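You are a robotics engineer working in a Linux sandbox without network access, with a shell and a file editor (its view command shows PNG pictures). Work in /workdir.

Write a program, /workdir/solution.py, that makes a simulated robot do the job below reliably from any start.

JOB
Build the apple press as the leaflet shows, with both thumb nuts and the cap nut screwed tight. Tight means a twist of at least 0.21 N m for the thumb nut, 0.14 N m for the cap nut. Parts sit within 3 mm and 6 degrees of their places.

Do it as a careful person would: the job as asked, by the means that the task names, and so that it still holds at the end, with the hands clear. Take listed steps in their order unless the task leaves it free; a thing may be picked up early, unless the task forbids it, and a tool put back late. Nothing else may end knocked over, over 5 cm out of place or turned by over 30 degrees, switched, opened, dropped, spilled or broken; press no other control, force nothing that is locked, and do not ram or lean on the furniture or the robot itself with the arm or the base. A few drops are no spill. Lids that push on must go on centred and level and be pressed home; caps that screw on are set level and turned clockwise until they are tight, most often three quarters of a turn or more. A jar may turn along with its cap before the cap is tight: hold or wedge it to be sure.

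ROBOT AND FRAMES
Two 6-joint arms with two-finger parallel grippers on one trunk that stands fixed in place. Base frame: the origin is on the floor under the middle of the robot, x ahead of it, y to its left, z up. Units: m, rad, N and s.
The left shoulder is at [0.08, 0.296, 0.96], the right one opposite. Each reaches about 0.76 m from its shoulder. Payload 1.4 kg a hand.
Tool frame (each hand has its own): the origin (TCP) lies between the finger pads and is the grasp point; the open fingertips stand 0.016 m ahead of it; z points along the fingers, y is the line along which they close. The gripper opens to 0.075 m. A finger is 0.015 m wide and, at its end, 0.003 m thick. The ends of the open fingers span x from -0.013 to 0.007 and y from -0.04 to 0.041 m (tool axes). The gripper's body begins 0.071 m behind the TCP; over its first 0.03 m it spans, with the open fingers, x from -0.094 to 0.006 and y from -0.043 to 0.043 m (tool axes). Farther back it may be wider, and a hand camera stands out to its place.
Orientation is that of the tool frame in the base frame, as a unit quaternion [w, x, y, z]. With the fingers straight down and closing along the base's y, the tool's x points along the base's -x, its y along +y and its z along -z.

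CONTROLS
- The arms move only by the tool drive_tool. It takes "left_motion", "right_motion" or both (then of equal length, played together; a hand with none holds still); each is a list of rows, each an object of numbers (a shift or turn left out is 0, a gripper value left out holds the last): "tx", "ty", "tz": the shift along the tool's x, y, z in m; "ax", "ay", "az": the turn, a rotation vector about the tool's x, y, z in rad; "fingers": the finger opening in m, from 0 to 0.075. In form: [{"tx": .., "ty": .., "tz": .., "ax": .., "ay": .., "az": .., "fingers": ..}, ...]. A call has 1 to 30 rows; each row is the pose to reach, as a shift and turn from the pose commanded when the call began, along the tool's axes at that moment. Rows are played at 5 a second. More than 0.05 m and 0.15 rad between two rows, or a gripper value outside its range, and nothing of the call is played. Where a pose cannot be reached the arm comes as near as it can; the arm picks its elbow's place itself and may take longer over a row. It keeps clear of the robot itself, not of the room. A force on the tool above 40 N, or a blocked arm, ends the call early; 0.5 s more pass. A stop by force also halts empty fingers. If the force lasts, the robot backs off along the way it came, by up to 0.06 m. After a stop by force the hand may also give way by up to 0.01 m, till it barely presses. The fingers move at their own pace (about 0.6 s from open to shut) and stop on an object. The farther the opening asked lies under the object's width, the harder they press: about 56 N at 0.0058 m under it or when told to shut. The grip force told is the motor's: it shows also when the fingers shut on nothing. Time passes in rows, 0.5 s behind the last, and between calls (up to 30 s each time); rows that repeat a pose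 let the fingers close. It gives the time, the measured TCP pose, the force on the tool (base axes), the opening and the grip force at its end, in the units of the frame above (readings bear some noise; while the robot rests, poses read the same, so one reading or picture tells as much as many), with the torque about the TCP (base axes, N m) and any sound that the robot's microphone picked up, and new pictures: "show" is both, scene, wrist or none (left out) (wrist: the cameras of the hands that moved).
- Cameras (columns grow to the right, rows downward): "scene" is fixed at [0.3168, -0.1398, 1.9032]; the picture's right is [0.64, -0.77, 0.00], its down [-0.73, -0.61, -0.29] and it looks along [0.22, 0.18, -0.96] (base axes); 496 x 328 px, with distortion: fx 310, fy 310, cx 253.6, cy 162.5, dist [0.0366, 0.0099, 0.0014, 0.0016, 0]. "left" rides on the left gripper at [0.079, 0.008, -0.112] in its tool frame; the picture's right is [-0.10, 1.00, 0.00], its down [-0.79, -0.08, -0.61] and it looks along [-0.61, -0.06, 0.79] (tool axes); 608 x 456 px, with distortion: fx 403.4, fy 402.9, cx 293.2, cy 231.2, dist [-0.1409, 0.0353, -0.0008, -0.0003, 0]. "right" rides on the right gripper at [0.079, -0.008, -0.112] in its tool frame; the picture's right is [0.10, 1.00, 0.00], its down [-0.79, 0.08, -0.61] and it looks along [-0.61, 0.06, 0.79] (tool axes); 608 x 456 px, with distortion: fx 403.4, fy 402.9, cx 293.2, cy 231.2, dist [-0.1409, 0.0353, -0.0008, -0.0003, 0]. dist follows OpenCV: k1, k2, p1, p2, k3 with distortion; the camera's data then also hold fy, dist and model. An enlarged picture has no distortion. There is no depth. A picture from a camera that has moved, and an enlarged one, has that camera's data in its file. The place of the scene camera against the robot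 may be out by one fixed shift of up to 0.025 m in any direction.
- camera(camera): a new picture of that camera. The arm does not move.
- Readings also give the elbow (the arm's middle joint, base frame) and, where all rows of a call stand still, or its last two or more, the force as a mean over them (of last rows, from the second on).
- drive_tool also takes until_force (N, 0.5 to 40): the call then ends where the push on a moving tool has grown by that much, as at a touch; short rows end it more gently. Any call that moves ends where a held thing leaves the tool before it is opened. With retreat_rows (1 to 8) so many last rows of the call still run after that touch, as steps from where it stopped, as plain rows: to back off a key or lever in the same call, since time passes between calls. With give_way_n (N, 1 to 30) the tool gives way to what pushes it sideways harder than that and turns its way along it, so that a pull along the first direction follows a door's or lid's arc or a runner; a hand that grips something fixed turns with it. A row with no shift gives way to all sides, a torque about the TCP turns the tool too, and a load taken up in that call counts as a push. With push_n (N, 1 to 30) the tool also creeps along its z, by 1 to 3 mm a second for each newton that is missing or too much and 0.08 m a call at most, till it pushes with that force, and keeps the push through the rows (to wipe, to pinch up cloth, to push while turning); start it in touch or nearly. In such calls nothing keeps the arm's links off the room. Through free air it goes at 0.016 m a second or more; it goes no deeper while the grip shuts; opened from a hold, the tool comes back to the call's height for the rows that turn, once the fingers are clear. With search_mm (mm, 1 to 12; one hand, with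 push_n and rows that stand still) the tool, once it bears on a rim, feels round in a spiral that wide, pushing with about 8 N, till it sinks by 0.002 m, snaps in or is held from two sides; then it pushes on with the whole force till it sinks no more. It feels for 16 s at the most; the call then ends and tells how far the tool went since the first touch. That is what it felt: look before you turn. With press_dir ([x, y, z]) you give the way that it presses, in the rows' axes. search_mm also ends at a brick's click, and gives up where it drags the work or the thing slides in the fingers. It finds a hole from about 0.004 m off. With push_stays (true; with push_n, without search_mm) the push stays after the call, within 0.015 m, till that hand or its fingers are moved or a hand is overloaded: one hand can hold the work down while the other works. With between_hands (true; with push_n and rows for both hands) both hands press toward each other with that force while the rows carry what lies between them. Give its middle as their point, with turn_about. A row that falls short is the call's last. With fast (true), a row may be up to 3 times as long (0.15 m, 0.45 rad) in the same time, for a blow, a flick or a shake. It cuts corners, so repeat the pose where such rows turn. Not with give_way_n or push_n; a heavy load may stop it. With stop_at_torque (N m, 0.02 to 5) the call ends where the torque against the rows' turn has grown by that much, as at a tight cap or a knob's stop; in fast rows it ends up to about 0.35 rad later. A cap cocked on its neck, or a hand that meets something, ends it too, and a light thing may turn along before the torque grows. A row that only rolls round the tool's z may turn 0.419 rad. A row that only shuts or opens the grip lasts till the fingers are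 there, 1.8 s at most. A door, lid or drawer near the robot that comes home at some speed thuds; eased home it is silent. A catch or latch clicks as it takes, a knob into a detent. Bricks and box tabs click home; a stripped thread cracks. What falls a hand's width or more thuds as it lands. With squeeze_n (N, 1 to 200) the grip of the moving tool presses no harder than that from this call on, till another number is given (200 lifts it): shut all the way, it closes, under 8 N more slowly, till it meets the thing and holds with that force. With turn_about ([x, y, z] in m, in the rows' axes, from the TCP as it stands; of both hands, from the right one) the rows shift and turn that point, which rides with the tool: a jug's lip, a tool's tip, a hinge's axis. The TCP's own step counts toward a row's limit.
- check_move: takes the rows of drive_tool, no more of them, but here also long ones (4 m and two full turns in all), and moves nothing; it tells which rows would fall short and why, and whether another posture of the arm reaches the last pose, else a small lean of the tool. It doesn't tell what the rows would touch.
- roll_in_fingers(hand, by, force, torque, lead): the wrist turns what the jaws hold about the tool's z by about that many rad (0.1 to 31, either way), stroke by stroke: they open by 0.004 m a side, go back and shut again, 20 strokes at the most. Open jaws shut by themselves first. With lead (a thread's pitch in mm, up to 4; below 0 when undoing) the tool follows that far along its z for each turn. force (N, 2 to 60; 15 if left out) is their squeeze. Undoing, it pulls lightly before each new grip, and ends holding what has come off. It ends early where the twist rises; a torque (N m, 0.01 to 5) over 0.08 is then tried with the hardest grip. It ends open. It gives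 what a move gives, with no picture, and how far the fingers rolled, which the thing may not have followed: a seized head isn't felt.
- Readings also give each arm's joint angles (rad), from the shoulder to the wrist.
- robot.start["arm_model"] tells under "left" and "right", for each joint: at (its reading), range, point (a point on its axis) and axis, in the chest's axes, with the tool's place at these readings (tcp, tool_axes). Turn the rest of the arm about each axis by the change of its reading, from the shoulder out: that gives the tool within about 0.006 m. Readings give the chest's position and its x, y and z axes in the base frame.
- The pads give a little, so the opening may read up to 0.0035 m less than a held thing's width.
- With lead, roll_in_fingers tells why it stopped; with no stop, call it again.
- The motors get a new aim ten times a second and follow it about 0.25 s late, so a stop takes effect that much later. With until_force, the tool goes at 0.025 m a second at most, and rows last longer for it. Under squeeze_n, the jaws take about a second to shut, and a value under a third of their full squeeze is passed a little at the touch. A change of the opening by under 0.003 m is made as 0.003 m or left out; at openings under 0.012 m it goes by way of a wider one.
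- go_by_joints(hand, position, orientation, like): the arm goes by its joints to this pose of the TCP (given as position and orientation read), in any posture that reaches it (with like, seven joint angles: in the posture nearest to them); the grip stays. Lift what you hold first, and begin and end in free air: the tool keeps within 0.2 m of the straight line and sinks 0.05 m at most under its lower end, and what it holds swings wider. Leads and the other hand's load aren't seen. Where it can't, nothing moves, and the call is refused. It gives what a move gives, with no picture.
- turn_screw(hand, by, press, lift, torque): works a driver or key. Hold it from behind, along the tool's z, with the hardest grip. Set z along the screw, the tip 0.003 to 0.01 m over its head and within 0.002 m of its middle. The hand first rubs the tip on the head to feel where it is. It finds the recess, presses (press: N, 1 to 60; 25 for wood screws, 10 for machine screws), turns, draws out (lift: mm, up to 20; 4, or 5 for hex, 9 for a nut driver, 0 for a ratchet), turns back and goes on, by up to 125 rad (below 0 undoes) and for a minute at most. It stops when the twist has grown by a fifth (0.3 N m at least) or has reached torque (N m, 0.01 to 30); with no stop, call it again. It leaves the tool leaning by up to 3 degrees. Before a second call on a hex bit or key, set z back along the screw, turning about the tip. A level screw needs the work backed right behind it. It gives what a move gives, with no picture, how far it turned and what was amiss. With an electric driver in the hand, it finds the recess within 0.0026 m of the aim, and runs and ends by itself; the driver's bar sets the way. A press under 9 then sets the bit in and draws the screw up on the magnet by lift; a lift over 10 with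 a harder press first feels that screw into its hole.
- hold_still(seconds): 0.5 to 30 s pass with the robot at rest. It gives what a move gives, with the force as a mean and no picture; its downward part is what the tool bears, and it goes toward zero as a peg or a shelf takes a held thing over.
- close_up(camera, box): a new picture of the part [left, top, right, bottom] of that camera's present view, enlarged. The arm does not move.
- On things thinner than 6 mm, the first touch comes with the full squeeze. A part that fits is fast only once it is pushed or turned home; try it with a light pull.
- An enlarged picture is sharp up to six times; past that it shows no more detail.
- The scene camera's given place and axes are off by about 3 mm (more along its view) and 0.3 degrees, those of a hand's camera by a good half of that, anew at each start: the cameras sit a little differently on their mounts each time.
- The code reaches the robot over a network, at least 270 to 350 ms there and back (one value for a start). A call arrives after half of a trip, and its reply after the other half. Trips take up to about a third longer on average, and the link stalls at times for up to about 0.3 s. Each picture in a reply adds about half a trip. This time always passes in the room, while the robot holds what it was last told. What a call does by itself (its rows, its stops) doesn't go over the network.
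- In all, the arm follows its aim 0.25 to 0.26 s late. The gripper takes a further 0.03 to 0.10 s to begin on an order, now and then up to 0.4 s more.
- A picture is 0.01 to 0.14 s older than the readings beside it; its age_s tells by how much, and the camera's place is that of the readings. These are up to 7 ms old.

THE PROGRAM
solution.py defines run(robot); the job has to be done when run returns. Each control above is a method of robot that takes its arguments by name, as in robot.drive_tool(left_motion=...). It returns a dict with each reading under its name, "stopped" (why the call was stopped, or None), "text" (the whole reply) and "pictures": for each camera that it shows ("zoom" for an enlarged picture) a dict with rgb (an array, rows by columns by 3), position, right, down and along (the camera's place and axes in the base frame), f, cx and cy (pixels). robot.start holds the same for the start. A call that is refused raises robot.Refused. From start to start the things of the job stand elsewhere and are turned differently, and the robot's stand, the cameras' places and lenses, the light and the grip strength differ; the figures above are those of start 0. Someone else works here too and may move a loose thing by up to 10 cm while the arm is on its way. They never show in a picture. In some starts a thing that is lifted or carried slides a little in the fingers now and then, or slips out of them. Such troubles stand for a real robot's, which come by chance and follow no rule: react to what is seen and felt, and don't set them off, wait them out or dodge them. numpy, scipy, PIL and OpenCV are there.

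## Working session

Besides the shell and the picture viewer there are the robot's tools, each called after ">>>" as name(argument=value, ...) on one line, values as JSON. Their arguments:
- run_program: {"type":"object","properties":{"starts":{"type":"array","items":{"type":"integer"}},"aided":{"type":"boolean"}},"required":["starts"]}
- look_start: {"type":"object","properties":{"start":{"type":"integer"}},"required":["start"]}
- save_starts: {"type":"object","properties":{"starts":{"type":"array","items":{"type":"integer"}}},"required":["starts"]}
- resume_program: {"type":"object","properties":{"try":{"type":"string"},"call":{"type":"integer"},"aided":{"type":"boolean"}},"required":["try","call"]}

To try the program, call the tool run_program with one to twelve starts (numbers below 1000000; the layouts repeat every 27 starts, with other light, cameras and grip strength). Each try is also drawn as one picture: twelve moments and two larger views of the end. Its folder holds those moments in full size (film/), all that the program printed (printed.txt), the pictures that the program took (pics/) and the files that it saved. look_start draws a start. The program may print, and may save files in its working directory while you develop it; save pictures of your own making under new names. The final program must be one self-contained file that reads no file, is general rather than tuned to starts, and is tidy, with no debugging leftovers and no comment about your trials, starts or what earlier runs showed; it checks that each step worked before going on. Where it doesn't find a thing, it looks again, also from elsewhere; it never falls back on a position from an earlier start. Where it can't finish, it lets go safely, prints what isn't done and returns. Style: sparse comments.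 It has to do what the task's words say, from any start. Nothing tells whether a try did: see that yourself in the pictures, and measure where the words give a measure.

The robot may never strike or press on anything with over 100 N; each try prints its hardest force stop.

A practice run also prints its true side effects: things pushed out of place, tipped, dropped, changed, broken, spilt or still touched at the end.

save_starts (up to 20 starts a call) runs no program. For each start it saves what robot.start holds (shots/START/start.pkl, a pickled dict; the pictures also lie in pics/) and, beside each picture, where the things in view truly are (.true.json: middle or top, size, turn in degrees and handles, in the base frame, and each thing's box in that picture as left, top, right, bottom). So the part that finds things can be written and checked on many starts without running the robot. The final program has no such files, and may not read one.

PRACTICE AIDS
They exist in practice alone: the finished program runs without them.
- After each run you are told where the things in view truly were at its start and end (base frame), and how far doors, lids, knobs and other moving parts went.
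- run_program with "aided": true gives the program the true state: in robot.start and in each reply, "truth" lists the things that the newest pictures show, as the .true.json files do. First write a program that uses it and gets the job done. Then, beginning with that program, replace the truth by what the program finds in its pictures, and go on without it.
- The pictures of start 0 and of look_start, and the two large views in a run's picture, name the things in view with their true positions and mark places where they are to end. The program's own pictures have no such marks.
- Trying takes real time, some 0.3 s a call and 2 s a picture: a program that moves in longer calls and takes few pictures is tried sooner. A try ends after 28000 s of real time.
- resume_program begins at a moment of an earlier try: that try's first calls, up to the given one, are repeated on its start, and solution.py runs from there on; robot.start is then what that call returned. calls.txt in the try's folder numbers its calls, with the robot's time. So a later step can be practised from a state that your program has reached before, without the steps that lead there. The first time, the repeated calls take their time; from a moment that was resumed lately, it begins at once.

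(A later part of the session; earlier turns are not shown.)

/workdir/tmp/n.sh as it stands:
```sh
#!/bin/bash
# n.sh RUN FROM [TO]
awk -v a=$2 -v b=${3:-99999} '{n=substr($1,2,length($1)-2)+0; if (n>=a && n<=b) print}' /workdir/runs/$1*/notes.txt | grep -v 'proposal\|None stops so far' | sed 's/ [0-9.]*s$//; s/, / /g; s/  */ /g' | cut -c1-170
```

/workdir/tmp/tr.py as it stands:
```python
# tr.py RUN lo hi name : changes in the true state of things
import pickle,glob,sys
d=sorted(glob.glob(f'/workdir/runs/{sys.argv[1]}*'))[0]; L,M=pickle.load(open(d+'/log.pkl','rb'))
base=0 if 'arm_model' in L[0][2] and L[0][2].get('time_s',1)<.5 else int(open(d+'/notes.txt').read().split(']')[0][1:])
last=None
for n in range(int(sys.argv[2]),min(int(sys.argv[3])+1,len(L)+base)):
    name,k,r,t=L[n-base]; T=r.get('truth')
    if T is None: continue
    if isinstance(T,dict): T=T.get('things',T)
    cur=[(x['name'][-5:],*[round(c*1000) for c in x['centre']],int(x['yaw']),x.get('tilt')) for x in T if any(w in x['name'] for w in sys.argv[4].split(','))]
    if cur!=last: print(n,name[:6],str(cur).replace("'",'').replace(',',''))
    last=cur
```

>>> run_program(starts=[39,40,41,42,44,45,46,48,49,50,51,52], aided=true)

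```text
start 39: the program ran to its end; ended at 1585 s after 645 calls; force stops 0; side effects: none; picture: runs/038_start39/film.png
truly, at the start (base frame, m): press stand middle [0.586, 0.003, 0.846], turned -89.0 degrees; socket ring middle [0.66, -0.245, 0.75], turned -91.0 degrees; oak stave middle [0.506, 0.349, 0.805], turned -117.0 degrees; oak stave middle [0.568, 0.317, 0.805], turned -117.0 degrees; oak stave middle [0.483, 0.304, 0.805], turned -117.0 degrees; oak stave middle [0.545, 0.273, 0.805], turned -117.0 degrees; oak stave middle [0.523, 0.228, 0.805], turned -117.0 degrees; oak stave middle [0.46, 0.26, 0.805], turned -117.0 degrees; oak stave middle [0.438, 0.215, 0.805], turned -117.0 degrees; oak stave middle [0.5, 0.183, 0.805], turned -117.0 degrees; basket hoop middle [0.695, -0.395, 0.753], turned -91.0 degrees; pressing plate middle [0.426, -0.191, 0.774], turned -62.0 degrees; press beam middle [0.756, 0.293, 0.808], turned -70.0 degrees; hand wheel middle [0.429, -0.343, 0.747], turned -72.0 degrees; thumb nut middle [0.536, -0.205, 0.748], turned -87.0 degrees; thumb nut middle [0.543, -0.291, 0.748], turned -103.0 degrees
truly, at the end (base frame, m): press stand middle [0.478, 0.003, 0.846], turned -91.0 degrees; socket ring middle [0.489, 0.003, 0.79], turned -91.0 degrees; oak stave middle [0.449, -0.036, 0.835], turned -136.0 degrees; oak stave middle [0.529, -0.037, 0.835], turned 134.0 degrees; oak stave middle [0.49, 0.06, 0.835], turned -90.0 degrees; oak stave middle [0.489, -0.052, 0.835], turned -91.0 degrees; oak stave middle [0.432, 0.004, 0.835], turned 179.0 degrees; oak stave middle [0.449, 0.044, 0.835], turned -46.0 degrees; basket hoop middle [0.488, 0.003, 0.887], turned -45.0 degrees; pressing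 plate middle [0.49, 0.003, 0.835], turned -48.0 degrees; press beam middle [0.489, 0.003, 0.943], turned -91.0 degrees; hand wheel middle [0.489, 0.004, 0.982], turned -1.0 degrees; thumb nut middle [0.491, 0.101, 0.951], turned 66.0 degrees; thumb nut middle [0.489, -0.095, 0.951], turned 78.0 degrees; cap nut middle [0.489, 0.003, 1.001], turned 134.0 degrees; stave rack middle [0.503, 0.266, 0.753], turned -117.0 degrees
[157] 365s SETBACK the stave is not where it was follow
[613] 1513s   wheel [0.2, 0.0, -0.1, -0.2, 0.0, 7.3]
[645] 1584s END clear real 2951

start 40: the program ran to its end; ended at 926 s after 406 calls; force stops 0; side effects: none; picture: runs/038_start40/film.png
truly, at the start (base frame, m): press stand middle [0.655, -0.006, 0.846], turned -101.0 degrees; socket ring middle [0.659, -0.233, 0.75], turned -94.0 degrees; oak stave middle [0.431, 0.351, 0.805], turned -82.0 degrees; oak stave middle [0.501, 0.361, 0.805], turned -82.0 degrees; oak stave middle [0.438, 0.302, 0.805], turned -82.0 degrees; oak stave middle [0.508, 0.312, 0.805], turned -82.0 degrees; oak stave middle [0.515, 0.262, 0.805], turned -82.0 degrees; oak stave middle [0.445, 0.252, 0.805], turned -82.0 degrees; oak stave middle [0.452, 0.203, 0.805], turned -82.0 degrees; oak stave middle [0.522, 0.213, 0.805], turned -82.0 degrees; basket hoop middle [0.665, -0.405, 0.753], turned -84.0 degrees; pressing plate middle [0.44, -0.168, 0.774], turned -77.0 degrees; press beam middle [0.64, 0.304, 0.808], turned -93.0 degrees; hand wheel middle [0.449, -0.362, 0.747], turned -86.0 degrees; thumb nut middle [0.534, -0.216, 0.748], turned -96.0 degrees; thumb nut middle [0.554, -0.278, 0.748], turned -82.0 degrees
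truly, at the end (base frame, m): press stand middle [0.486, -0.014, 0.846], turned -93.0 degrees; socket ring middle [0.497, -0.015, 0.79], turned -93.0 degrees; oak stave middle [0.459, 0.028, 0.835], turned -48.0 degrees; oak stave middle [0.539, 0.024, 0.835], turned -138.0 degrees; oak stave middle [0.44, -0.011, 0.835], turned 177.0 degrees; oak stave middle [0.494, -0.072, 0.835], turned -93.0 degrees; oak stave middle [0.554, -0.018, 0.835], turned -3.0 degrees; oak stave middle [0.5, 0.042, 0.835], turned -93.0 degrees; oak stave middle [0.454, -0.052, 0.835], turned -138.0 degrees; oak stave middle [0.535, -0.057, 0.835], turned -48.0 degrees; basket hoop middle [0.497, -0.015, 0.887], turned -48.0 degrees; pressing plate middle [0.497, -0.015, 0.835], turned -66.0 degrees; press beam middle [0.497, -0.015, 0.943], turned -93.0 degrees; hand wheel middle [0.449, -0.362, 0.747], turned -86.0 degrees; thumb nut middle [0.534, -0.216, 0.748], turned -96.0 degrees; thumb nut middle [0.594, -0.418, 0.748], turned 41.0 degrees
REFUSED go_by_joints it found no way there; nothing moved
[362] 822s SETBACK the thumb nut is not where it was reach
[377] 858s SETBACK the thumb nut is not where it was follow
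[387] 876s SETBACK the thumb nut is not where it was reach
[393] 891s SETBACK the thumb nut is not where it was reach
[399] 906s SETBACK the thumb nut is not where it was reach
[405] 920s SETBACK the thumb nut is not where it was reach
[405] 920s GAVE UP nut1 the thumb nut is not where it was
[406] 926s END nut1 real 1775

start 41: the program ran to its end; ended at 1737 s after 744 calls; force stops 0; side effects: none; picture: runs/038_start41/film.png
truly, at the start (base frame, m): press stand middle [0.616, -0.036, 0.846], turned -86.0 degrees; socket ring middle [0.67, -0.269, 0.75], turned -105.0 degrees; oak stave middle [0.531, 0.294, 0.805], turned -88.0 degrees; oak stave middle [0.463, 0.241, 0.805], turned -88.0 degrees; oak stave middle [0.533, 0.244, 0.805], turned -88.0 degrees; oak stave middle [0.535, 0.194, 0.805], turned -88.0 degrees; oak stave middle [0.465, 0.191, 0.805], turned -88.0 degrees; oak stave middle [0.467, 0.141, 0.805], turned -88.0 degrees; oak stave middle [0.537, 0.144, 0.805], turned -88.0 degrees; basket hoop middle [0.691, -0.441, 0.753], turned -98.0 degrees; pressing plate middle [0.432, -0.202, 0.774], turned -106.0 degrees; press beam middle [0.667, 0.254, 0.808], turned -122.0 degrees; hand wheel middle [0.434, -0.407, 0.747], turned -72.0 degrees; thumb nut middle [0.549, -0.203, 0.748], turned -96.0 degrees; thumb nut middle [0.55, -0.267, 0.748], turned -86.0 degrees; cap nut middle [0.56, -0.418, 0.751], turned -69.0 degrees
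truly, at the end (base frame, m): press stand middle [0.503, -0.014, 0.846], turned -94.0 degrees; socket ring middle [0.515, -0.014, 0.79], turned -94.0 degrees; oak stave middle [0.557, 0.023, 0.835], turned -139.0 degrees; oak stave middle [0.511, -0.071, 0.835], turned -94.0 degrees; oak stave middle [0.571, -0.018, 0.835], turned -4.0 degrees; oak stave middle [0.519, 0.04, 0.835], turned -94.0 degrees; oak stave middle [0.471, -0.052, 0.835], turned -139.0 degrees; oak stave middle [0.552, -0.057, 0.835], turned -49.0 degrees; basket hoop middle [0.514, -0.015, 0.887], turned -49.0 degrees; pressing plate middle [0.515, -0.015, 0.835], turned -96.0 degrees; press beam middle [0.514, -0.015, 0.943], turned -94.0 degrees; hand wheel middle [0.514, -0.015, 0.982], turned -11.0 degrees; thumb nut middle [0.522, 0.083, 0.951], turned 79.0 degrees; thumb nut middle [0.508, -0.113, 0.951], turned 79.0 degrees; stave rack middle [0.5, 0.218, 0.753], turned -88.0 degrees
[297] 635s   placed hoop [1.1, 0.6, -0.7, 0.0, 0.1, 0.5]
[597] 1444s SETBACK the cap nut is not where it was drive
[629] 1510s SETBACK the cap nut is lost recover
[659] 1566s SETBACK the cap nut is lost recover
[687] 1623s SETBACK the cap nut is lost recover
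[715] 1677s SETBACK the cap nut is lost recover
[743] 1731s SETBACK the cap nut is lost recover
[743] 1731s GAVE UP cap the cap nut is lost
[744] 1737s END cap real 3137

start 42: the program ran to its end; ended at 1589 s after 638 calls; force stops 0; side effects: none; picture: runs/038_start42/film.png
truly, at the start (base frame, m): press stand middle [0.615, 0.002, 0.846], turned -81.0 degrees; socket ring middle [0.689, -0.231, 0.75], turned -80.0 degrees; oak stave middle [0.463, 0.356, 0.805], turned -117.0 degrees; oak stave middle [0.526, 0.325, 0.805], turned -117.0 degrees; oak stave middle [0.441, 0.312, 0.805], turned -117.0 degrees; oak stave middle [0.503, 0.28, 0.805], turned -117.0 degrees; oak stave middle [0.481, 0.236, 0.805], turned -117.0 degrees; oak stave middle [0.418, 0.267, 0.805], turned -117.0 degrees; oak stave middle [0.396, 0.222, 0.805], turned -117.0 degrees; oak stave middle [0.458, 0.191, 0.805], turned -117.0 degrees; basket hoop middle [0.656, -0.44, 0.753], turned -117.0 degrees; pressing plate middle [0.375, -0.153, 0.774], turned -95.0 degrees; press beam middle [0.666, 0.289, 0.808], turned -87.0 degrees; hand wheel middle [0.378, -0.365, 0.747], turned -68.0 degrees; thumb nut middle [0.461, -0.154, 0.748], turned -67.0 degrees; thumb nut middle [0.534, -0.192, 0.748], turned -124.0 degrees
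truly, at the end (base frame, m): press stand middle [0.496, -0.005, 0.846], turned -86.0 degrees; socket ring middle [0.507, -0.004, 0.79], turned -40.0 degrees; oak stave middle [0.47, -0.047, 0.835], turned -130.0 degrees; oak stave middle [0.549, -0.04, 0.835], turned 139.0 degrees; oak stave middle [0.502, 0.053, 0.835], turned -85.0 degrees; oak stave middle [0.564, 0.001, 0.835], turned -175.0 degrees; oak stave middle [0.512, -0.06, 0.835], turned -85.0 degrees; oak stave middle [0.45, -0.008, 0.835], turned -175.0 degrees; oak stave middle [0.463, 0.033, 0.835], turned -40.0 degrees; oak stave middle [0.544, 0.04, 0.835], turned -131.0 degrees; basket hoop middle [0.507, -0.004, 0.887], turned -41.0 degrees; pressing plate middle [0.507, -0.004, 0.835], turned -90.0 degrees; press beam middle [0.507, -0.004, 0.943], turned -86.0 degrees; hand wheel middle [0.506, -0.005, 0.982], turned 6.0 degrees; thumb nut middle [0.5, 0.094, 0.951], turned 107.0 degrees; thumb nut middle [0.515, -0.102, 0.951], turned 34.0 degrees
[355] 781s   placed plate [-1.2, 0.4, -0.1, 0.0, -0.1, 0.0]
[638] 1588s END clear real 2963

start 44: the program ran to its end; ended at 1573 s after 643 calls; force stops 0; side effects: none; picture: runs/038_start44/film.png
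truly, at the start (base frame, m): press stand middle [0.59, -0.039, 0.846], turned -97.0 degrees; socket ring middle [0.7, -0.277, 0.75], turned -114.0 degrees; oak stave middle [0.447, 0.341, 0.805], turned -96.0 degrees; oak stave middle [0.516, 0.333, 0.805], turned -96.0 degrees; oak stave middle [0.441, 0.291, 0.805], turned -96.0 degrees; oak stave middle [0.511, 0.284, 0.805], turned -96.0 degrees; oak stave middle [0.506, 0.234, 0.805], turned -96.0 degrees; oak stave middle [0.436, 0.241, 0.805], turned -96.0 degrees; oak stave middle [0.431, 0.191, 0.805], turned -96.0 degrees; oak stave middle [0.501, 0.184, 0.805], turned -96.0 degrees; basket hoop middle [0.711, -0.49, 0.753], turned -129.0 degrees; pressing plate middle [0.411, -0.226, 0.774], turned -86.0 degrees; press beam middle [0.715, 0.213, 0.808], turned -60.0 degrees; hand wheel middle [0.457, -0.421, 0.747], turned -90.0 degrees; thumb nut middle [0.547, -0.211, 0.748], turned -89.0 degrees; thumb nut middle [0.557, -0.276, 0.748], turned -106.0 degrees
truly, at the end (base frame, m): press stand middle [0.482, -0.016, 0.846], turned -98.0 degrees; socket ring middle [0.493, -0.017, 0.79], turned -98.0 degrees; oak stave middle [0.447, -0.051, 0.835], turned -143.0 degrees; oak stave middle [0.527, -0.062, 0.835], turned 126.0 degrees; oak stave middle [0.436, -0.009, 0.835], turned 172.0 degrees; oak stave middle [0.485, -0.073, 0.835], turned -97.0 degrees; oak stave middle [0.538, 0.017, 0.835], turned -143.0 degrees; oak stave middle [0.458, 0.028, 0.835], turned -53.0 degrees; oak stave middle [0.501, 0.039, 0.835], turned -98.0 degrees; oak stave middle [0.549, -0.025, 0.835], turned -8.0 degrees; basket hoop middle [0.492, -0.018, 0.887], turned -98.0 degrees; pressing plate middle [0.492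, -0.018, 0.835], turned -63.0 degrees; press beam middle [0.492, -0.017, 0.943], turned -98.0 degrees; hand wheel middle [0.492, -0.017, 0.982], turned -8.0 degrees; thumb nut middle [0.507, 0.079, 0.951], turned 57.0 degrees; thumb nut middle [0.48, -0.115, 0.951], turned 69.0 degrees
[609] 1498s   wheel [-0.8, 0.2, -0.9, -0.4, 0.3, 7.2]
[643] 1573s END clear real 3065

start 45: the program ran to its end; ended at 1573 s after 657 calls; force stops 0; side effects: none; picture: runs/038_start45/film.png
truly, at the start (base frame, m): press stand middle [0.622, -0.055, 0.846], turned -80.0 degrees; socket ring middle [0.71, -0.28, 0.75], turned -102.0 degrees; oak stave middle [0.438, 0.326, 0.805], turned -72.0 degrees; oak stave middle [0.505, 0.348, 0.805], turned -72.0 degrees; oak stave middle [0.453, 0.279, 0.805], turned -72.0 degrees; oak stave middle [0.52, 0.3, 0.805], turned -72.0 degrees; oak stave middle [0.535, 0.253, 0.805], turned -72.0 degrees; oak stave middle [0.469, 0.231, 0.805], turned -72.0 degrees; oak stave middle [0.484, 0.184, 0.805], turned -72.0 degrees; oak stave middle [0.551, 0.205, 0.805], turned -72.0 degrees; basket hoop middle [0.689, -0.468, 0.753], turned -71.0 degrees; pressing plate middle [0.428, -0.219, 0.774], turned -98.0 degrees; press beam middle [0.725, 0.201, 0.808], turned -64.0 degrees; hand wheel middle [0.438, -0.392, 0.747], turned -77.0 degrees; thumb nut middle [0.575, -0.249, 0.748], turned -96.0 degrees; thumb nut middle [0.54, -0.338, 0.748], turned -115.0 degrees
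truly, at the end (base frame, m): press stand middle [0.47, -0.002, 0.846], turned -97.0 degrees; socket ring middle [0.482, -0.004, 0.79], turned -97.0 degrees; oak stave middle [0.446, 0.041, 0.835], turned -52.0 degrees; oak stave middle [0.526, 0.031, 0.835], turned -142.0 degrees; oak stave middle [0.425, 0.003, 0.835], turned 173.0 degrees; oak stave middle [0.475, -0.06, 0.835], turned -97.0 degrees; oak stave middle [0.537, -0.01, 0.835], turned 173.0 degrees; oak stave middle [0.489, 0.053, 0.835], turned -97.0 degrees; oak stave middle [0.437, -0.039, 0.835], turned -142.0 degrees; oak stave middle [0.515, -0.047, 0.835], turned -52.0 degrees; basket hoop middle [0.48, -0.004, 0.887], turned -7.0 degrees; pressing plate middle [0.481, -0.004, 0.835], turned -73.0 degrees; press beam middle [0.481, -0.003, 0.943], turned -97.0 degrees; hand wheel middle [0.481, -0.003, 0.982], turned -6.0 degrees; thumb nut middle [0.494, 0.093, 0.951], turned 77.0 degrees; thumb nut middle [0.47, -0.101, 0.951], turned 66.0 degrees
REFUSED go_by_joints it found no way there; nothing moved
[261] 558s SETBACK the hoop is not where it was reach
[277] 598s SETBACK the hoop is not where it was staffed
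[316] 679s   placed hoop [-0.5, 1.4, -0.2, 0.4, 0.0, -0.2]
[624] 1501s   wheel [0.1, 0.0, -0.2, -0.4, 0.1, 6.9]
[657] 1573s END clear real 2998

start 46: the program ran to its end; ended at 1771 s after 757 calls; force stops 0; side effects: none; picture: runs/038_start46/film.png
truly, at the start (base frame, m): press stand middle [0.562, -0.049, 0.846], turned -88.0 degrees; socket ring middle [0.714, -0.275, 0.75], turned -67.0 degrees; oak stave middle [0.447, 0.269, 0.805], turned -79.0 degrees; oak stave middle [0.516, 0.282, 0.805], turned -79.0 degrees; oak stave middle [0.457, 0.22, 0.805], turned -79.0 degrees; oak stave middle [0.525, 0.232, 0.805], turned -79.0 degrees; oak stave middle [0.535, 0.183, 0.805], turned -79.0 degrees; oak stave middle [0.466, 0.17, 0.805], turned -79.0 degrees; oak stave middle [0.475, 0.121, 0.805], turned -79.0 degrees; oak stave middle [0.544, 0.134, 0.805], turned -79.0 degrees; basket hoop middle [0.733, -0.487, 0.753], turned -74.0 degrees; pressing plate middle [0.419, -0.234, 0.774], turned -87.0 degrees; press beam middle [0.753, 0.134, 0.808], turned -99.0 degrees; hand wheel middle [0.438, -0.39, 0.747], turned -70.0 degrees; thumb nut middle [0.548, -0.21, 0.748], turned -68.0 degrees; thumb nut middle [0.574, -0.335, 0.748], turned -75.0 degrees
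truly, at the end (base frame, m): press stand middle [0.497, -0.024, 0.846], turned -98.0 degrees; socket ring middle [0.508, -0.026, 0.79], turned -53.0 degrees; oak stave middle [0.474, 0.02, 0.835], turned -53.0 degrees; oak stave middle [0.554, 0.009, 0.835], turned -143.0 degrees; oak stave middle [0.452, -0.017, 0.835], turned 172.0 degrees; oak stave middle [0.5, -0.081, 0.835], turned -98.0 degrees; oak stave middle [0.565, -0.034, 0.835], turned -8.0 degrees; oak stave middle [0.516, 0.031, 0.835], turned -98.0 degrees; oak stave middle [0.463, -0.059, 0.835], turned -143.0 degrees; oak stave middle [0.542, -0.071, 0.835], turned -54.0 degrees; basket hoop middle [0.509, -0.025, 0.887], turned -53.0 degrees; pressing plate middle [0.509, -0.025, 0.835], turned -81.0 degrees; press beam middle [0.508, -0.026, 0.943], turned -98.0 degrees; hand wheel middle [0.508, -0.027, 0.982], turned -8.0 degrees; thumb nut middle [0.523, 0.071, 0.951], turned 82.0 degrees; thumb nut middle [0.495, -0.123, 0.951], turned 130.0 degrees
REFUSED go_by_joints it found no way there; nothing moved
[359] 762s SETBACK the plate cannot be made out in the hand line_up
[452] 958s SETBACK the thumb nut is not where it was reach
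[724] 1705s   wheel [-0.1, -0.1, -0.2, -0.2, -0.1, 7.2]
[757] 1771s END clear real 3258

start 48: the program ran to its end; ended at 1786 s after 705 calls; force stops 0; side effects: none; picture: runs/038_start48/film.png
truly, at the start (base frame, m): press stand middle [0.618, 0.001, 0.846], turned -93.0 degrees; socket ring middle [0.673, -0.214, 0.75], turned -104.0 degrees; oak stave middle [0.339, 0.352, 0.805], turned -91.0 degrees; oak stave middle [0.409, 0.352, 0.805], turned -91.0 degrees; oak stave middle [0.338, 0.302, 0.805], turned -91.0 degrees; oak stave middle [0.408, 0.302, 0.805], turned -91.0 degrees; oak stave middle [0.407, 0.252, 0.805], turned -91.0 degrees; oak stave middle [0.337, 0.252, 0.805], turned -91.0 degrees; oak stave middle [0.337, 0.202, 0.805], turned -91.0 degrees; oak stave middle [0.407, 0.202, 0.805], turned -91.0 degrees; basket hoop middle [0.625, -0.43, 0.753], turned -123.0 degrees; pressing plate middle [0.384, -0.241, 0.774], turned -76.0 degrees; press beam middle [0.61, 0.298, 0.808], turned -118.0 degrees; hand wheel middle [0.39, -0.378, 0.747], turned -83.0 degrees; thumb nut middle [0.496, -0.193, 0.748], turned -119.0 degrees; thumb nut middle [0.507, -0.278, 0.748], turned -123.0 degrees
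truly, at the end (base frame, m): press stand middle [0.483, -0.006, 0.846], turned -89.0 degrees; socket ring middle [0.494, -0.005, 0.79], turned -89.0 degrees; oak stave middle [0.493, 0.051, 0.835], turned -89.0 degrees; oak stave middle [0.551, -0.004, 0.835], turned -179.0 degrees; oak stave middle [0.453, 0.034, 0.835], turned -44.0 degrees; oak stave middle [0.495, -0.062, 0.835], turned -88.0 degrees; oak stave middle [0.437, -0.006, 0.835], turned -179.0 degrees; oak stave middle [0.455, -0.046, 0.835], turned -133.0 degrees; oak stave middle [0.536, -0.045, 0.835], turned -44.0 degrees; basket hoop middle [0.494, -0.006, 0.887], turned -44.0 degrees; pressing plate middle [0.493, -0.006, 0.835], turned -61.0 degrees; press beam middle [0.495, -0.006, 0.943], turned -89.0 degrees; hand wheel middle [0.494, -0.006, 0.982], turned 0.0 degrees; thumb nut middle [0.493, 0.092, 0.951], turned 45.0 degrees; thumb nut middle [0.497, -0.104, 0.951], turned 71.0 degrees; cap nut middle [0.495, -0.006, 1.001], turned 120.0 degrees
[55] 131s SETBACK the ring is not where it was follow
REFUSED go_by_joints it found no way there; nothing moved
[670] 1713s   wheel [-0.2, 0.4, -0.5, -0.2, -0.2, 7.5]
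[705] 1785s END clear real 3358

start 49: the program ran to its end; ended at 1812 s after 727 calls; force stops 0; side effects: none; picture: runs/038_start49/film.png
truly, at the start (base frame, m): press stand middle [0.616, 0.031, 0.846], turned -90.0 degrees; socket ring middle [0.67, -0.177, 0.75], turned -85.0 degrees; oak stave middle [0.444, 0.381, 0.805], turned -93.0 degrees; oak stave middle [0.514, 0.377, 0.805], turned -93.0 degrees; oak stave middle [0.442, 0.331, 0.805], turned -93.0 degrees; oak stave middle [0.512, 0.327, 0.805], turned -93.0 degrees; oak stave middle [0.509, 0.277, 0.805], turned -93.0 degrees; oak stave middle [0.439, 0.281, 0.805], turned -93.0 degrees; oak stave middle [0.436, 0.231, 0.805], turned -93.0 degrees; oak stave middle [0.506, 0.227, 0.805], turned -93.0 degrees; basket hoop middle [0.656, -0.352, 0.753], turned -80.0 degrees; pressing plate middle [0.439, -0.143, 0.774], turned -102.0 degrees; press beam middle [0.766, 0.31, 0.808], turned -82.0 degrees; hand wheel middle [0.448, -0.29, 0.747], turned -81.0 degrees; thumb nut middle [0.534, -0.169, 0.748], turned -108.0 degrees; thumb nut middle [0.54, -0.22, 0.748], turned -90.0 degrees
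truly, at the end (base frame, m): press stand middle [0.51, 0.024, 0.846], turned -86.0 degrees; socket ring middle [0.522, 0.025, 0.79], turned -86.0 degrees; oak stave middle [0.484, -0.018, 0.835], turned -131.0 degrees; oak stave middle [0.565, -0.011, 0.835], turned 139.0 degrees; oak stave middle [0.465, 0.022, 0.835], turned -176.0 degrees; oak stave middle [0.526, -0.031, 0.835], turned -86.0 degrees; oak stave middle [0.559, 0.068, 0.835], turned -131.0 degrees; oak stave middle [0.48, 0.062, 0.835], turned -41.0 degrees; oak stave middle [0.578, 0.03, 0.835], turned -176.0 degrees; basket hoop middle [0.521, 0.025, 0.887], turned -41.0 degrees; pressing plate middle [0.522, 0.025, 0.835], turned -99.0 degrees; press beam middle [0.521, 0.025, 0.943], turned -86.0 degrees; hand wheel middle [0.521, 0.025, 0.982], turned 4.0 degrees; thumb nut middle [0.515, 0.123, 0.951], turned 67.0 degrees; thumb nut middle [0.529, -0.073, 0.951], turned 74.0 degrees; cap nut middle [0.521, 0.025, 1.001], turned 115.0 degrees
[327] 720s SETBACK the plate cannot be made out in the hand line_up
[375] 834s SETBACK the left arm met something follow
[499] 1177s SETBACK no free way reach
[692] 1740s   wheel [0.4, 0.1, 0.1, -0.2, 0.1, 7.3]
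[727] 1811s END clear real 3366

start 50: the program ran to its end; ended at 1769 s after 736 calls; force stops 0; side effects: none; picture: runs/038_start50/film.png
truly, at the start (base frame, m): press stand middle [0.593, -0.05, 0.846], turned -91.0 degrees; socket ring middle [0.696, -0.266, 0.75], turned -82.0 degrees; oak stave middle [0.519, 0.34, 0.805], turned -116.0 degrees; oak stave middle [0.582, 0.309, 0.805], turned -116.0 degrees; oak stave middle [0.497, 0.295, 0.805], turned -116.0 degrees; oak stave middle [0.56, 0.264, 0.805], turned -116.0 degrees; oak stave middle [0.538, 0.219, 0.805], turned -116.0 degrees; oak stave middle [0.475, 0.25, 0.805], turned -116.0 degrees; oak stave middle [0.453, 0.205, 0.805], turned -116.0 degrees; oak stave middle [0.516, 0.174, 0.805], turned -116.0 degrees; basket hoop middle [0.646, -0.497, 0.753], turned -89.0 degrees; pressing plate middle [0.448, -0.238, 0.774], turned -102.0 degrees; press beam middle [0.754, 0.123, 0.808], turned -97.0 degrees; hand wheel middle [0.431, -0.385, 0.747], turned -75.0 degrees; thumb nut middle [0.543, -0.254, 0.748], turned -63.0 degrees; thumb nut middle [0.546, -0.323, 0.748], turned -101.0 degrees
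truly, at the end (base frame, m): press stand middle [0.501, -0.022, 0.846], turned -101.0 degrees; socket ring middle [0.512, -0.024, 0.79], turned -56.0 degrees; oak stave middle [0.464, -0.056, 0.835], turned -146.0 degrees; oak stave middle [0.544, -0.07, 0.835], turned 124.0 degrees; oak stave middle [0.523, 0.032, 0.835], turned -101.0 degrees; oak stave middle [0.568, -0.034, 0.835], turned 170.0 degrees; oak stave middle [0.501, -0.08, 0.835], turned -101.0 degrees; oak stave middle [0.456, -0.013, 0.835], turned 169.0 degrees; oak stave middle [0.48, 0.023, 0.835], turned -56.0 degrees; basket hoop middle [0.511, -0.024, 0.887], turned -10.0 degrees; pressing plate middle [0.51, -0.025, 0.835], turned -39.0 degrees; press beam middle [0.512, -0.024, 0.943], turned -101.0 degrees; hand wheel middle [0.511, -0.025, 0.982], turned -11.0 degrees; thumb nut middle [0.531, 0.072, 0.951], turned 106.0 degrees; thumb nut middle [0.494, -0.121, 0.951], turned 77.0 degrees; cap nut middle [0.512, -0.024, 1.001], turned 109.0 degrees
REFUSED go_by_joints it found no way there; nothing moved
[349] 777s   placed plate [-3.2, -0.7, -0.0, -0.0, -0.2, -0.0]
[372] 819s   placed plate [-1.7, 1.0, -0.4, -0.0, -0.1, 0.0]
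[395] 862s SETBACK the plate cannot be made out in the hand line_up
[416] 908s   placed plate [-1.8, 0.1, -0.5, 0.1, -0.2, 0.0]
[443] 963s   placed plate [-1.1, 1.4, -0.1, -0.1, -0.3, 0.0]
[736] 1769s END clear real 3282

start 51: the program ran to its end; ended at 1613 s after 665 calls; force stops 0; side effects: none; picture: runs/038_start51/film.png
truly, at the start (base frame, m): press stand middle [0.65, -0.057, 0.846], turned -96.0 degrees; socket ring middle [0.652, -0.288, 0.75], turned -85.0 degrees; oak stave middle [0.459, 0.334, 0.805], turned -85.0 degrees; oak stave middle [0.529, 0.34, 0.805], turned -85.0 degrees; oak stave middle [0.463, 0.284, 0.805], turned -85.0 degrees; oak stave middle [0.533, 0.29, 0.805], turned -85.0 degrees; oak stave middle [0.537, 0.24, 0.805], turned -85.0 degrees; oak stave middle [0.467, 0.234, 0.805], turned -85.0 degrees; oak stave middle [0.471, 0.184, 0.805], turned -85.0 degrees; oak stave middle [0.541, 0.19, 0.805], turned -85.0 degrees; basket hoop middle [0.685, -0.474, 0.753], turned -129.0 degrees; pressing plate middle [0.432, -0.148, 0.774], turned -111.0 degrees; press beam middle [0.657, 0.256, 0.808], turned -82.0 degrees; hand wheel middle [0.454, -0.417, 0.747], turned -87.0 degrees; thumb nut middle [0.504, -0.268, 0.748], turned -107.0 degrees; thumb nut middle [0.409, -0.264, 0.748], turned -57.0 degrees
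truly, at the end (base frame, m): press stand middle [0.486, -0.011, 0.846], turned -98.0 degrees; socket ring middle [0.497, -0.012, 0.79], turned -53.0 degrees; oak stave middle [0.463, 0.033, 0.835], turned -53.0 degrees; oak stave middle [0.542, 0.022, 0.835], turned -143.0 degrees; oak stave middle [0.442, -0.005, 0.835], turned 172.0 degrees; oak stave middle [0.49, -0.068, 0.835], turned -97.0 degrees; oak stave middle [0.554, -0.02, 0.835], turned -7.0 degrees; oak stave middle [0.505, 0.044, 0.835], turned -98.0 degrees; oak stave middle [0.452, -0.047, 0.835], turned -142.0 degrees; oak stave middle [0.531, -0.056, 0.835], turned -53.0 degrees; basket hoop middle [0.497, -0.013, 0.887], turned -53.0 degrees; pressing plate middle [0.497, -0.013, 0.835], turned -103.0 degrees; press beam middle [0.497, -0.013, 0.943], turned -98.0 degrees; hand wheel middle [0.497, -0.012, 0.982], turned -8.0 degrees; thumb nut middle [0.485, -0.11, 0.951], turned 82.0 degrees; thumb nut middle [0.511, 0.084, 0.951], turned 138.0 degrees
REFUSED go_by_joints it found no way there; nothing moved
[314] 688s   placed hoop [-0.4, 1.2, -0.2, 0.2, -0.1, 0.0]
[635] 1552s   wheel [-0.1, 0.2, -0.4, -0.2, -0.3, 7.2]
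[665] 1613s END clear real 3057

start 52: the program ran to its end; ended at 1707 s after 723 calls; force stops 0; side effects: none; picture: runs/038_start52/film.png
truly, at the start (base frame, m): press stand middle [0.578, -0.012, 0.846], turned -95.0 degrees; socket ring middle [0.687, -0.242, 0.75], turned -94.0 degrees; oak stave middle [0.403, 0.368, 0.805], turned -93.0 degrees; oak stave middle [0.472, 0.364, 0.805], turned -93.0 degrees; oak stave middle [0.4, 0.318, 0.805], turned -93.0 degrees; oak stave middle [0.47, 0.315, 0.805], turned -93.0 degrees; oak stave middle [0.468, 0.265, 0.805], turned -93.0 degrees; oak stave middle [0.398, 0.268, 0.805], turned -93.0 degrees; oak stave middle [0.396, 0.218, 0.805], turned -93.0 degrees; oak stave middle [0.466, 0.215, 0.805], turned -93.0 degrees; basket hoop middle [0.685, -0.431, 0.753], turned -125.0 degrees; pressing plate middle [0.417, -0.214, 0.774], turned -77.0 degrees; press beam middle [0.632, 0.246, 0.808], turned -78.0 degrees; hand wheel middle [0.446, -0.361, 0.747], turned -80.0 degrees; thumb nut middle [0.532, -0.193, 0.748], turned -73.0 degrees; thumb nut middle [0.546, -0.289, 0.748], turned -71.0 degrees
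truly, at the end (base frame, m): press stand middle [0.495, -0.008, 0.846], turned -93.0 degrees; socket ring middle [0.507, -0.008, 0.79], turned -93.0 degrees; oak stave middle [0.464, -0.046, 0.835], turned -138.0 degrees; oak stave middle [0.544, -0.05, 0.835], turned 132.0 degrees; oak stave middle [0.509, 0.049, 0.835], turned -93.0 degrees; oak stave middle [0.503, -0.065, 0.835], turned -92.0 degrees; oak stave middle [0.548, 0.03, 0.835], turned -138.0 degrees; oak stave middle [0.45, -0.005, 0.835], turned 177.0 degrees; oak stave middle [0.469, 0.034, 0.835], turned -48.0 degrees; oak stave middle [0.563, -0.011, 0.835], turned -3.0 degrees; basket hoop middle [0.507, -0.008, 0.887], turned -93.0 degrees; pressing plate middle [0.506, -0.01, 0.835], turned -53.0 degrees; press beam middle [0.507, -0.008, 0.943], turned -93.0 degrees; hand wheel middle [0.507, -0.008, 0.982], turned -2.0 degrees; thumb nut middle [0.512, 0.089, 0.951], turned 83.0 degrees; thumb nut middle [0.502, -0.106, 0.951], turned 124.0 degrees
[228] 505s SETBACK the left arm fell short approach
REFUSED go_by_joints it found no way there; nothing moved
[386] 839s   placed plate [-2.0, -0.6, -0.2, -0.0, -0.0, -0.0]
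[690] 1640s   wheel [-0.2, 0.1, -0.3, -0.4, -0.2, 7.5]
[723] 1707s END clear real 3161
```

```bash
cd /workdir && tmp/n.sh 038_start40 358 394 | cut -c1-150; python tmp/tr.py 038_start40 1 406 thumb,cap
```

```text
[360] 811s see right f929 stand: n=140 q=0.78 s=1.9 ok [-0.4 0.5 0.1 0.1 0.0 -0.2]
[360] 811s see right f929 hoop: n=220 q=0.78 s=0.9 ok [-0.7 -0.1 0.2 0.0 -0.1 0.4]
[360] 811s see right f929 beam: n=390 q=0.80 s=0.4 ok [-0.1 -0.2 0.1 0.1 0.1 0.1]
[360] 811s see left f403 beam: n=185 q=0.81 s=0.9 ok [0.1 -0.4 -0.6 -0.4 -0.0 -0.1]
[360] 811s error [-0.1 -0.2 0.1 0.0 0.1 0.1] sd [0.275 0.37 0.24 0.22 0.08 0.146]
[360] 811s placed beam [-0.1 -0.2 0.1 0.0 0.1 0.1]
[360] 811s STEP nut1
[360] 811s screw right thumb nut pitch 32 78.3662902157679 -31.633709784232096
[362] 822s see right f1293 thumb nut: n=281 q=0.02 s=0.4 BAD [-0.5 0.1 -0.5 0.0 0.1 0.0]
[362] 822s SETBACK the thumb nut is not where it was reach
[366] 834s see right f403 stand: n=188 q=0.76 s=2.2 ok [0.2 -0.1 -1.3 -0.1 -0.1 -0.4]
[367] 834s recognise thumb nut q=0.00 s=0.0 share=1.00
[368] 834s check thumb nut q=0.78 s=0.6 share=1.00 1.18
[368] 834s see right f1752 thumb nut: n=143 q=0.78 s=0.6 ok [-0.0 0.0 0.1 0.2 0.1 -0.0]
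[368] 834s screw right thumb nut pitch 32 78.38613129838896 -31.61386870161104
[370] 842s see right f1342 thumb nut: n=283 q=0.75 s=1.7 ok [0.4 1.9 0.6 -0.0 0.0 0.1]
[372] 845s see right f1334 thumb nut: n=295 q=0.75 s=0.9 ok [0.1 -0.9 0.1 -0.0 0.0 -0.1]
[373] 849s reach miss [-2.4 -0.1 -0.4] [0.0 0.2 0.3]
[374] 850s closed 29.0 of 29.5 57.5
[376] 856s drive_tool: stopped in row 10 (right hand): the held thing left the tool; the commanded pose is now the measured one heard: thud|stopped in
[377] 858s SETBACK the thumb nut is not where it was follow
[383] 869s see right f403 stand: n=138 q=0.75 s=2.5 ok [-1.4 -1.3 0.4 -0.1 0.4 -0.2]
[384] 869s recognise thumb nut q=0.00 s=0.0 share=0.00
[385] 869s check thumb nut q=0.63 s=0.5 share=1.00 1.22
[385] 869s see right f1688 thumb nut: n=150 q=0.63 s=0.4 ok [-0.0 -0.0 -0.3 0.1 0.0 -0.0]
[385] 869s screw right thumb nut pitch 32 78.39814951727548 -31.60185048272451
[387] 876s see right f1336 thumb nut: n=275 q=0.47 s=1.4 BAD [-0.9 0.3 -1.9 0.1 0.3 0.0]
[387] 876s SETBACK the thumb nut is not where it was reach
[391] 885s recognise thumb nut q=0.65 s=0.8 share=1.00
[391] 885s see right f1607 thumb nut: n=142 q=0.65 s=0.8 ok [-1.3 0.2 -0.5 -0.2 -0.3 0.3]
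[391] 885s screw right thumb nut pitch 32 78.3937734587039 -31.606226541296103
[393] 891s see right f1340 thumb nut: n=276 q=0.55 s=1.3 BAD [1.3 -0.0 -2.2 0.4 0.8 1.0]
[393] 891s SETBACK the thumb nut is not where it was reach
1 camera [(b nut 534 -216 748 -96 0) (b nut 554 -278 748 -82 0)]
4 camera [(b nut 534 -216 748 -96 0) (b nut 554 -278 748 -82 0) (p nut 565 -360 751 -84 0)]
10 camera [(b nut 534 -216 748 -96 0) (b nut 554 -278 748 -82 0)]
14 close_ [(b nut 534 -216 748 -96 0) (b nut 554 -278 748 -82 0) (p nut 565 -360 751 -84 0)]
21 camera [(b nut 534 -216 748 -96 0) (b nut 554 -278 748 -82 0)]
23 camera [(b nut 534 -216 748 -96 0) (b nut 554 -278 748 -82 0) (p nut 565 -360 751 -84 0)]
150 close_ [(b nut 534 -216 748 -96 0) (b nut 554 -278 748 -82 0)]
158 close_ [(b nut 534 -216 748 -96 0) (b nut 554 -278 748 -82 0) (p nut 565 -360 751 -84 0)]
221 close_ [(b nut 534 -216 748 -96 0) (b nut 554 -278 748 -82 0)]
228 close_ [(b nut 534 -216 748 -96 0) (b nut 554 -278 748 -82 0) (p nut 565 -360 751 -84 0)]
243 close_ [(b nut 534 -216 748 -96 0) (b nut 554 -278 748 -82 0)]
265 close_ [(b nut 534 -216 748 -96 0) (b nut 554 -278 748 -82 0) (p nut 565 -360 751 -84 0)]
274 close_ [(b nut 534 -216 748 -96 0) (b nut 554 -278 748 -82 0)]
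306 close_ [(b nut 534 -216 748 -96 0) (b nut 554 -278 748 -82 0) (p nut 565 -360 751 -84 0)]
315 close_ [(b nut 534 -216 748 -96 0) (b nut 554 -278 748 -82 0)]
361 drive_ [(b nut 534 -216 748 -96 0) (b nut 599 -340 749 -75 0)]
362 close_ [(b nut 534 -216 748 -96 0) (b nut 613 -358 748 -80 0) (p nut 565 -360 751 -84 0)]
375 drive_ [(b nut 534 -216 748 -96 0) (b nut 609 -358 776 -80 1) (p nut 565 -360 751 -84 0)]
376 drive_ [(b nut 534 -216 748 -96 0) (b nut 594 -418 748 41 180) (p nut 565 -360 751 -84 0)]
```

```bash
cd /workdir && grep -h -B3 "held thing left" runs/03[78]_start*/notes.txt | grep -v 'see \|proposal' | cut -c1-150; grep -l "held thing left" runs/*/notes.txt; echo; tmp/n.sh 038_start41 560 600 | grep -v 'see .* ok' | cut -c1-140; python tmp/tr.py 038_start41 540 744 cap,wheel
```

```text
[435] 994s   spin 2.5 [11.5  3.5 12.9] real 21
[436] 999s   spin 2.0 [10.7  3.3 11.6] real 20
[437] 1005s   spin 1.5 [18.7  2.3 14. ] real 17
[438] 1008s   drive_tool: stopped in row 6 (right hand): the held thing left the tool; the commanded pose is now the measured one stopped in row 6 (ri
--
[528] 1268s reach miss [1.6 1.3 1.4] [-0.7, -0.0, 0.4]
[529] 1270s reach miss [ 0.3  0.8 -0.1] [-0.8, -0.2, 0.6]
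[530] 1271s closed 31.0 of 32.0 55.3
[531] 1274s   drive_tool: stopped in row 7 (right hand): the held thing left the tool; the commanded pose is now the measured one stopped in row 7 (ri
--
[291] 648s reach miss [1.5 0.2 2.2] [0.2, -0.4, -0.0]
[292] 650s reach miss [0.8 1.5 0. ] [0.0, -0.8, -0.2]
[293] 651s closed 25.7 of 26.3 59.2
[296] 662s   drive_tool: stopped in row 5 (right hand): the held thing left the tool; the commanded pose is now the measured one stopped in row 5 (rig
--
[373] 849s reach miss [-2.4 -0.1 -0.4] [0.0, 0.2, 0.3]
[374] 850s closed 29.0 of 29.5 57.5
[376] 856s   drive_tool: stopped in row 10 (right hand): the held thing left the tool; the commanded pose is now the measured one heard: thud|stopped 
--
[573] 1343s   height 6.64
[574] 1351s   spin 6.6 [ 5.1 -0.8  3.8] real 11
[575] 1354s   drive_tool: stopped in row 5 (right hand): the held thing left the tool; the commanded pose is now the measured one stopped in row 5 (ri
--
[431] 1006s   height 2.63
[432] 1014s   spin 2.6 [8.7 0.8 7.1] real 13
[433] 1016s   drive_tool: stopped in row 6 (right hand): the held thing left the tool; the commanded pose is now the measured one stopped in row 6 (ri
[433] 1016s   spin 2.1 [-6.3  2.2 10.2] real 5
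[437] 1024s   drive_tool: stopped in row 7 (right hand): the held thing left the tool; the commanded pose is now the measured one stopped in row 7 (ri
[437] 1024s   spin 1.5 [-11.3  21.   -6.6] real 8
[442] 1034s   drive_tool: stopped in row 9 (right hand): the held thing left the tool; the commanded pose is now the measured one stopped in row 9 (ri
--
[50] 122s reach miss [-0.5  0.4  3.3] [-0.1, -0.0, -0.2]
[51] 124s reach miss [1.7 0.8 2.8] [0.1, -0.6, -0.3]
[53] 127s closed 20.6 of 20.8 51.6
[54] 130s   drive_tool: stopped in row 7 (right hand): the held thing left the tool; the commanded pose is now the measured one stopped in row 7 (righ
runs/037_start22/notes.txt
runs/037_start33/notes.txt
runs/038_start40/notes.txt
runs/038_start41/notes.txt
runs/038_start42/notes.txt
runs/038_start48/notes.txt

[560] 1315s error [-2.6 0.9 16.3 -0.6 -0.4 -0.3] sd [0.175 0.104 0.102 0.205 0.359 2.28 ]
[560] 1315s trim [-2.3 0.3 -0.0 0.2 0.1 -0.3] at 9.1
[561] 1319s nudge [ 0. 0. -8.4 0. 12.5 10.7] [ 0. 0. -10.6 2.6 11. 11.4]
[561] 1319s trim [-0.3 -0.0 -0.0 0.0 -0.2 0.5] at 13.1
[562] 1321s swung to 1.2 1 [-0.2 -0.1 7.9 0.1 -0.2 0.5]
[563] 1324s twist 70 69 None [-0.03 0.17 0.12]
[564] 1326s swung to 16.2 0.0 [0.1 1.6 7.6 0.1 0.0 -68.5]
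[567] 1331s screw right cap nut pitch 63 86.958084935808 -23.041915064192004
[569] 1337s see right f1281 beam: n=51 q=0.49 s=1.9 BAD [-0.3 1.5 1.9 0.2 0.2 0.0]
[570] 1341s reach miss [0.4 0.2 2.9] [-0.1 -0.2 -0.3]
[571] 1343s reach miss [0.6 0.5 0.9] [0.1 -0.4 -0.6]
[573] 1343s see right f1067 beam: n=20 q=0.63 s=6.1 BAD [0.2 1.4 -0.1 -0.2 -0.0 -0.0]
[573] 1343s height 6.64
[574] 1351s spin 6.6 [ 5.1 -0.8 3.8] real 11
[575] 1354s drive_tool: stopped in row 5 (right hand): the held thing left the tool; the commanded pose is now the measured one stopped in r
[575] 1354s spin 6.3 [-19.4 8.2 -19.4] real 8
[580] 1370s spin 5.9 [ 6.9 -1.6 9.3] real 14
[581] 1376s spin 5.5 [ 5.7 -3. 6.2] real 13
[582] 1382s spin 5.1 [-39.6 11.5 5.5] real 13
[583] 1387s spin 4.7 [-42.4 11.5 0.4] real 15
[584] 1393s spin 4.4 [-44.6 10.5 -1. ] real 14
[585] 1398s spin 4.0 [4.4 0.8 6.7] real 13
[586] 1404s drive_tool: None heard: thud
[586] 1404s spin 3.6 [5.3 1. 6.7] real 13
[587] 1410s spin 3.2 [5.3 0.6 7.4] real 7
[588] 1416s spin 2.8 [5.7 0.8 7.4] real 8
[589] 1422s spin 2.4 [5.2 0.6 6.9] real 7
[590] 1427s spin 2.1 [5.6 0.8 7.2] real 9
[591] 1433s spin 1.7 [5.3 0.5 5. ] real 10
[592] 1439s spin 1.3 [5.2 0.7 5.9] real 12
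[593] 1444s spin 0.9 [5.1 0.8 7.3] real 13
[595] 1444s see left f1746 cap nut: n=145 q=0.39 s=2.6 BAD [0.4 0.6 -2.6 -0.3 -0.2 -0.0]
[595] 1444s see right f1061 cap nut: n=273 q=0.37 s=0.6 BAD [0.3 0.4 0.2 -0.1 0.1 0.0]
[597] 1444s see left f1746 cap nut: n=148 q=0.48 s=6.7 BAD [0.4 1.1 -7.1 -0.1 -0.2 -0.0]
[597] 1444s see right f1061 cap nut: n=280 q=0.34 s=3.4 BAD [0.5 -0.6 3.8 0.2 0.2 -0.0]
[597] 1444s error [0.0 0.0 0.9 -0.0 -0.0 93.6] sd [0.3 0.3 1.2 0.3 0.3 0.01]
[597] 1444s SETBACK the cap nut is not where it was drive
540 drive_ [(wheel 514 -14 982 -4 2) (p nut 560 -418 751 -69 0)]
541 drive_ [(wheel 514 -14 982 -4 0) (p nut 560 -418 751 -69 0)]
553 drive_ [(wheel 514 -14 982 -4 0) (p nut 557 -418 778 -69 1)]
554 drive_ [(wheel 514 -14 982 -4 0) (p nut 512 -16 1021 7 2)]
555 close_ [(wheel 514 -14 982 -4 0) (p nut 512 -15 1021 7 2)]
557 drive_ [(wheel 514 -14 982 -4 0) (p nut 512 -17 1018 7 0)]
561 drive_ [(wheel 514 -14 982 -4 0) (p nut 513 -15 1022 8 1)]
562 drive_ [(wheel 514 -14 982 -4 0) (p nut 514 -15 1008 8 0)]
563 drive_ [(wheel 514 -14 982 -4 0) (p nut 514 -15 1008 -61 0)]
564 drive_ [(wheel 514 -14 982 -4 0) (p nut 514 -15 1008 -62 0)]
574 drive_ [(wheel 514 -14 982 -4 0) (p nut 514 -15 1008 -165 0)]
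575 drive_ [(wheel 514 -15 982 -4 0) (p nut 514 -15 1008 -164 0)]
576 drive_ [(wheel 513 -14 982 -4 1) (p nut 514 -15 1008 -168 0)]
578 drive_ [(wheel 523 -15 985 7 2) (p nut 524 -16 1010 -165 2)]
579 drive_ [(wheel 522 -15 985 7 1) (p nut 523 -16 1010 -165 2)]
580 drive_ [(wheel 514 -15 982 -11 0) (p nut 514 -15 1008 -162 0)]
581 drive_ [(wheel 514 -15 982 -11 0) (p nut 514 -15 1008 -167 0)]
582 drive_ [(wheel 514 -15 982 -11 0) (p nut 514 -15 1008 -135 0)]
583 drive_ [(wheel 514 -15 982 -11 0) (p nut 514 -15 1008 -99 0)]
584 drive_ [(wheel 514 -15 982 -11 0) (p nut 514 -15 1008 -49 0)]
585 drive_ [(wheel 514 -15 982 -11 0) (p nut 514 -15 1008 140 0)]
586 drive_ [(wheel 514 -15 982 -4 0) (p nut 488 -12 831 -19 90)]
587 drive_ [(wheel 514 -15 982 -11 0) (p nut 488 -12 831 -19 90)]
603 camera [(wheel 514 -15 982 -11 0)]
606 camera [(wheel 514 -15 982 -11 0) (p nut 488 -12 831 -19 90)]
610 camera [(wheel 514 -15 982 -11 0)]
616 camera [(wheel 514 -15 982 -11 0) (p nut 488 -12 831 -19 90)]
619 camera [(wheel 514 -15 982 -11 0)]
625 camera [(wheel 514 -15 982 -11 0) (p nut 488 -12 831 -19 90)]
628 camera [(wheel 514 -15 982 -11 0)]
635 camera [(wheel 514 -15 982 -11 0) (p nut 488 -12 831 -19 90)]
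638 camera [(wheel 514 -15 982 -11 0)]
645 camera [(wheel 514 -15 982 -11 0) (p nut 488 -12 831 -19 90)]
648 camera [(wheel 514 -15 982 -11 0)]
655 camera [(wheel 514 -15 982 -11 0) (p nut 488 -12 831 -19 90)]
658 camera [(wheel 514 -15 982 -11 0)]
665 camera [(wheel 514 -15 982 -11 0) (p nut 488 -12 831 -19 90)]
668 camera [(wheel 514 -15 982 -11 0)]
674 camera [(wheel 514 -15 982 -11 0) (p nut 488 -12 831 -19 90)]
677 camera [(wheel 514 -15 982 -11 0)]
683 camera [(wheel 514 -15 982 -11 0) (p nut 488 -12 831 -19 90)]
686 camera [(wheel 514 -15 982 -11 0)]
693 camera [(wheel 514 -15 982 -11 0) (p nut 488 -12 831 -19 90)]
696 camera [(wheel 514 -15 982 -11 0)]
702 camera [(wheel 514 -15 982 -11 0) (p nut 488 -12 831 -19 90)]
705 camera [(wheel 514 -15 982 -11 0)]
711 camera [(wheel 514 -15 982 -11 0) (p nut 488 -12 831 -19 90)]
714 camera [(wheel 514 -15 982 -11 0)]
721 camera [(wheel 514 -15 982 -11 0) (p nut 488 -12 831 -19 90)]
724 camera [(wheel 514 -15 982 -11 0)]
730 camera [(wheel 514 -15 982 -11 0) (p nut 488 -12 831 -19 90)]
733 camera [(wheel 514 -15 982 -11 0)]
739 camera [(wheel 514 -15 982 -11 0) (p nut 488 -12 831 -19 90)]
742 camera [(wheel 514 -15 982 -11 0)]
```

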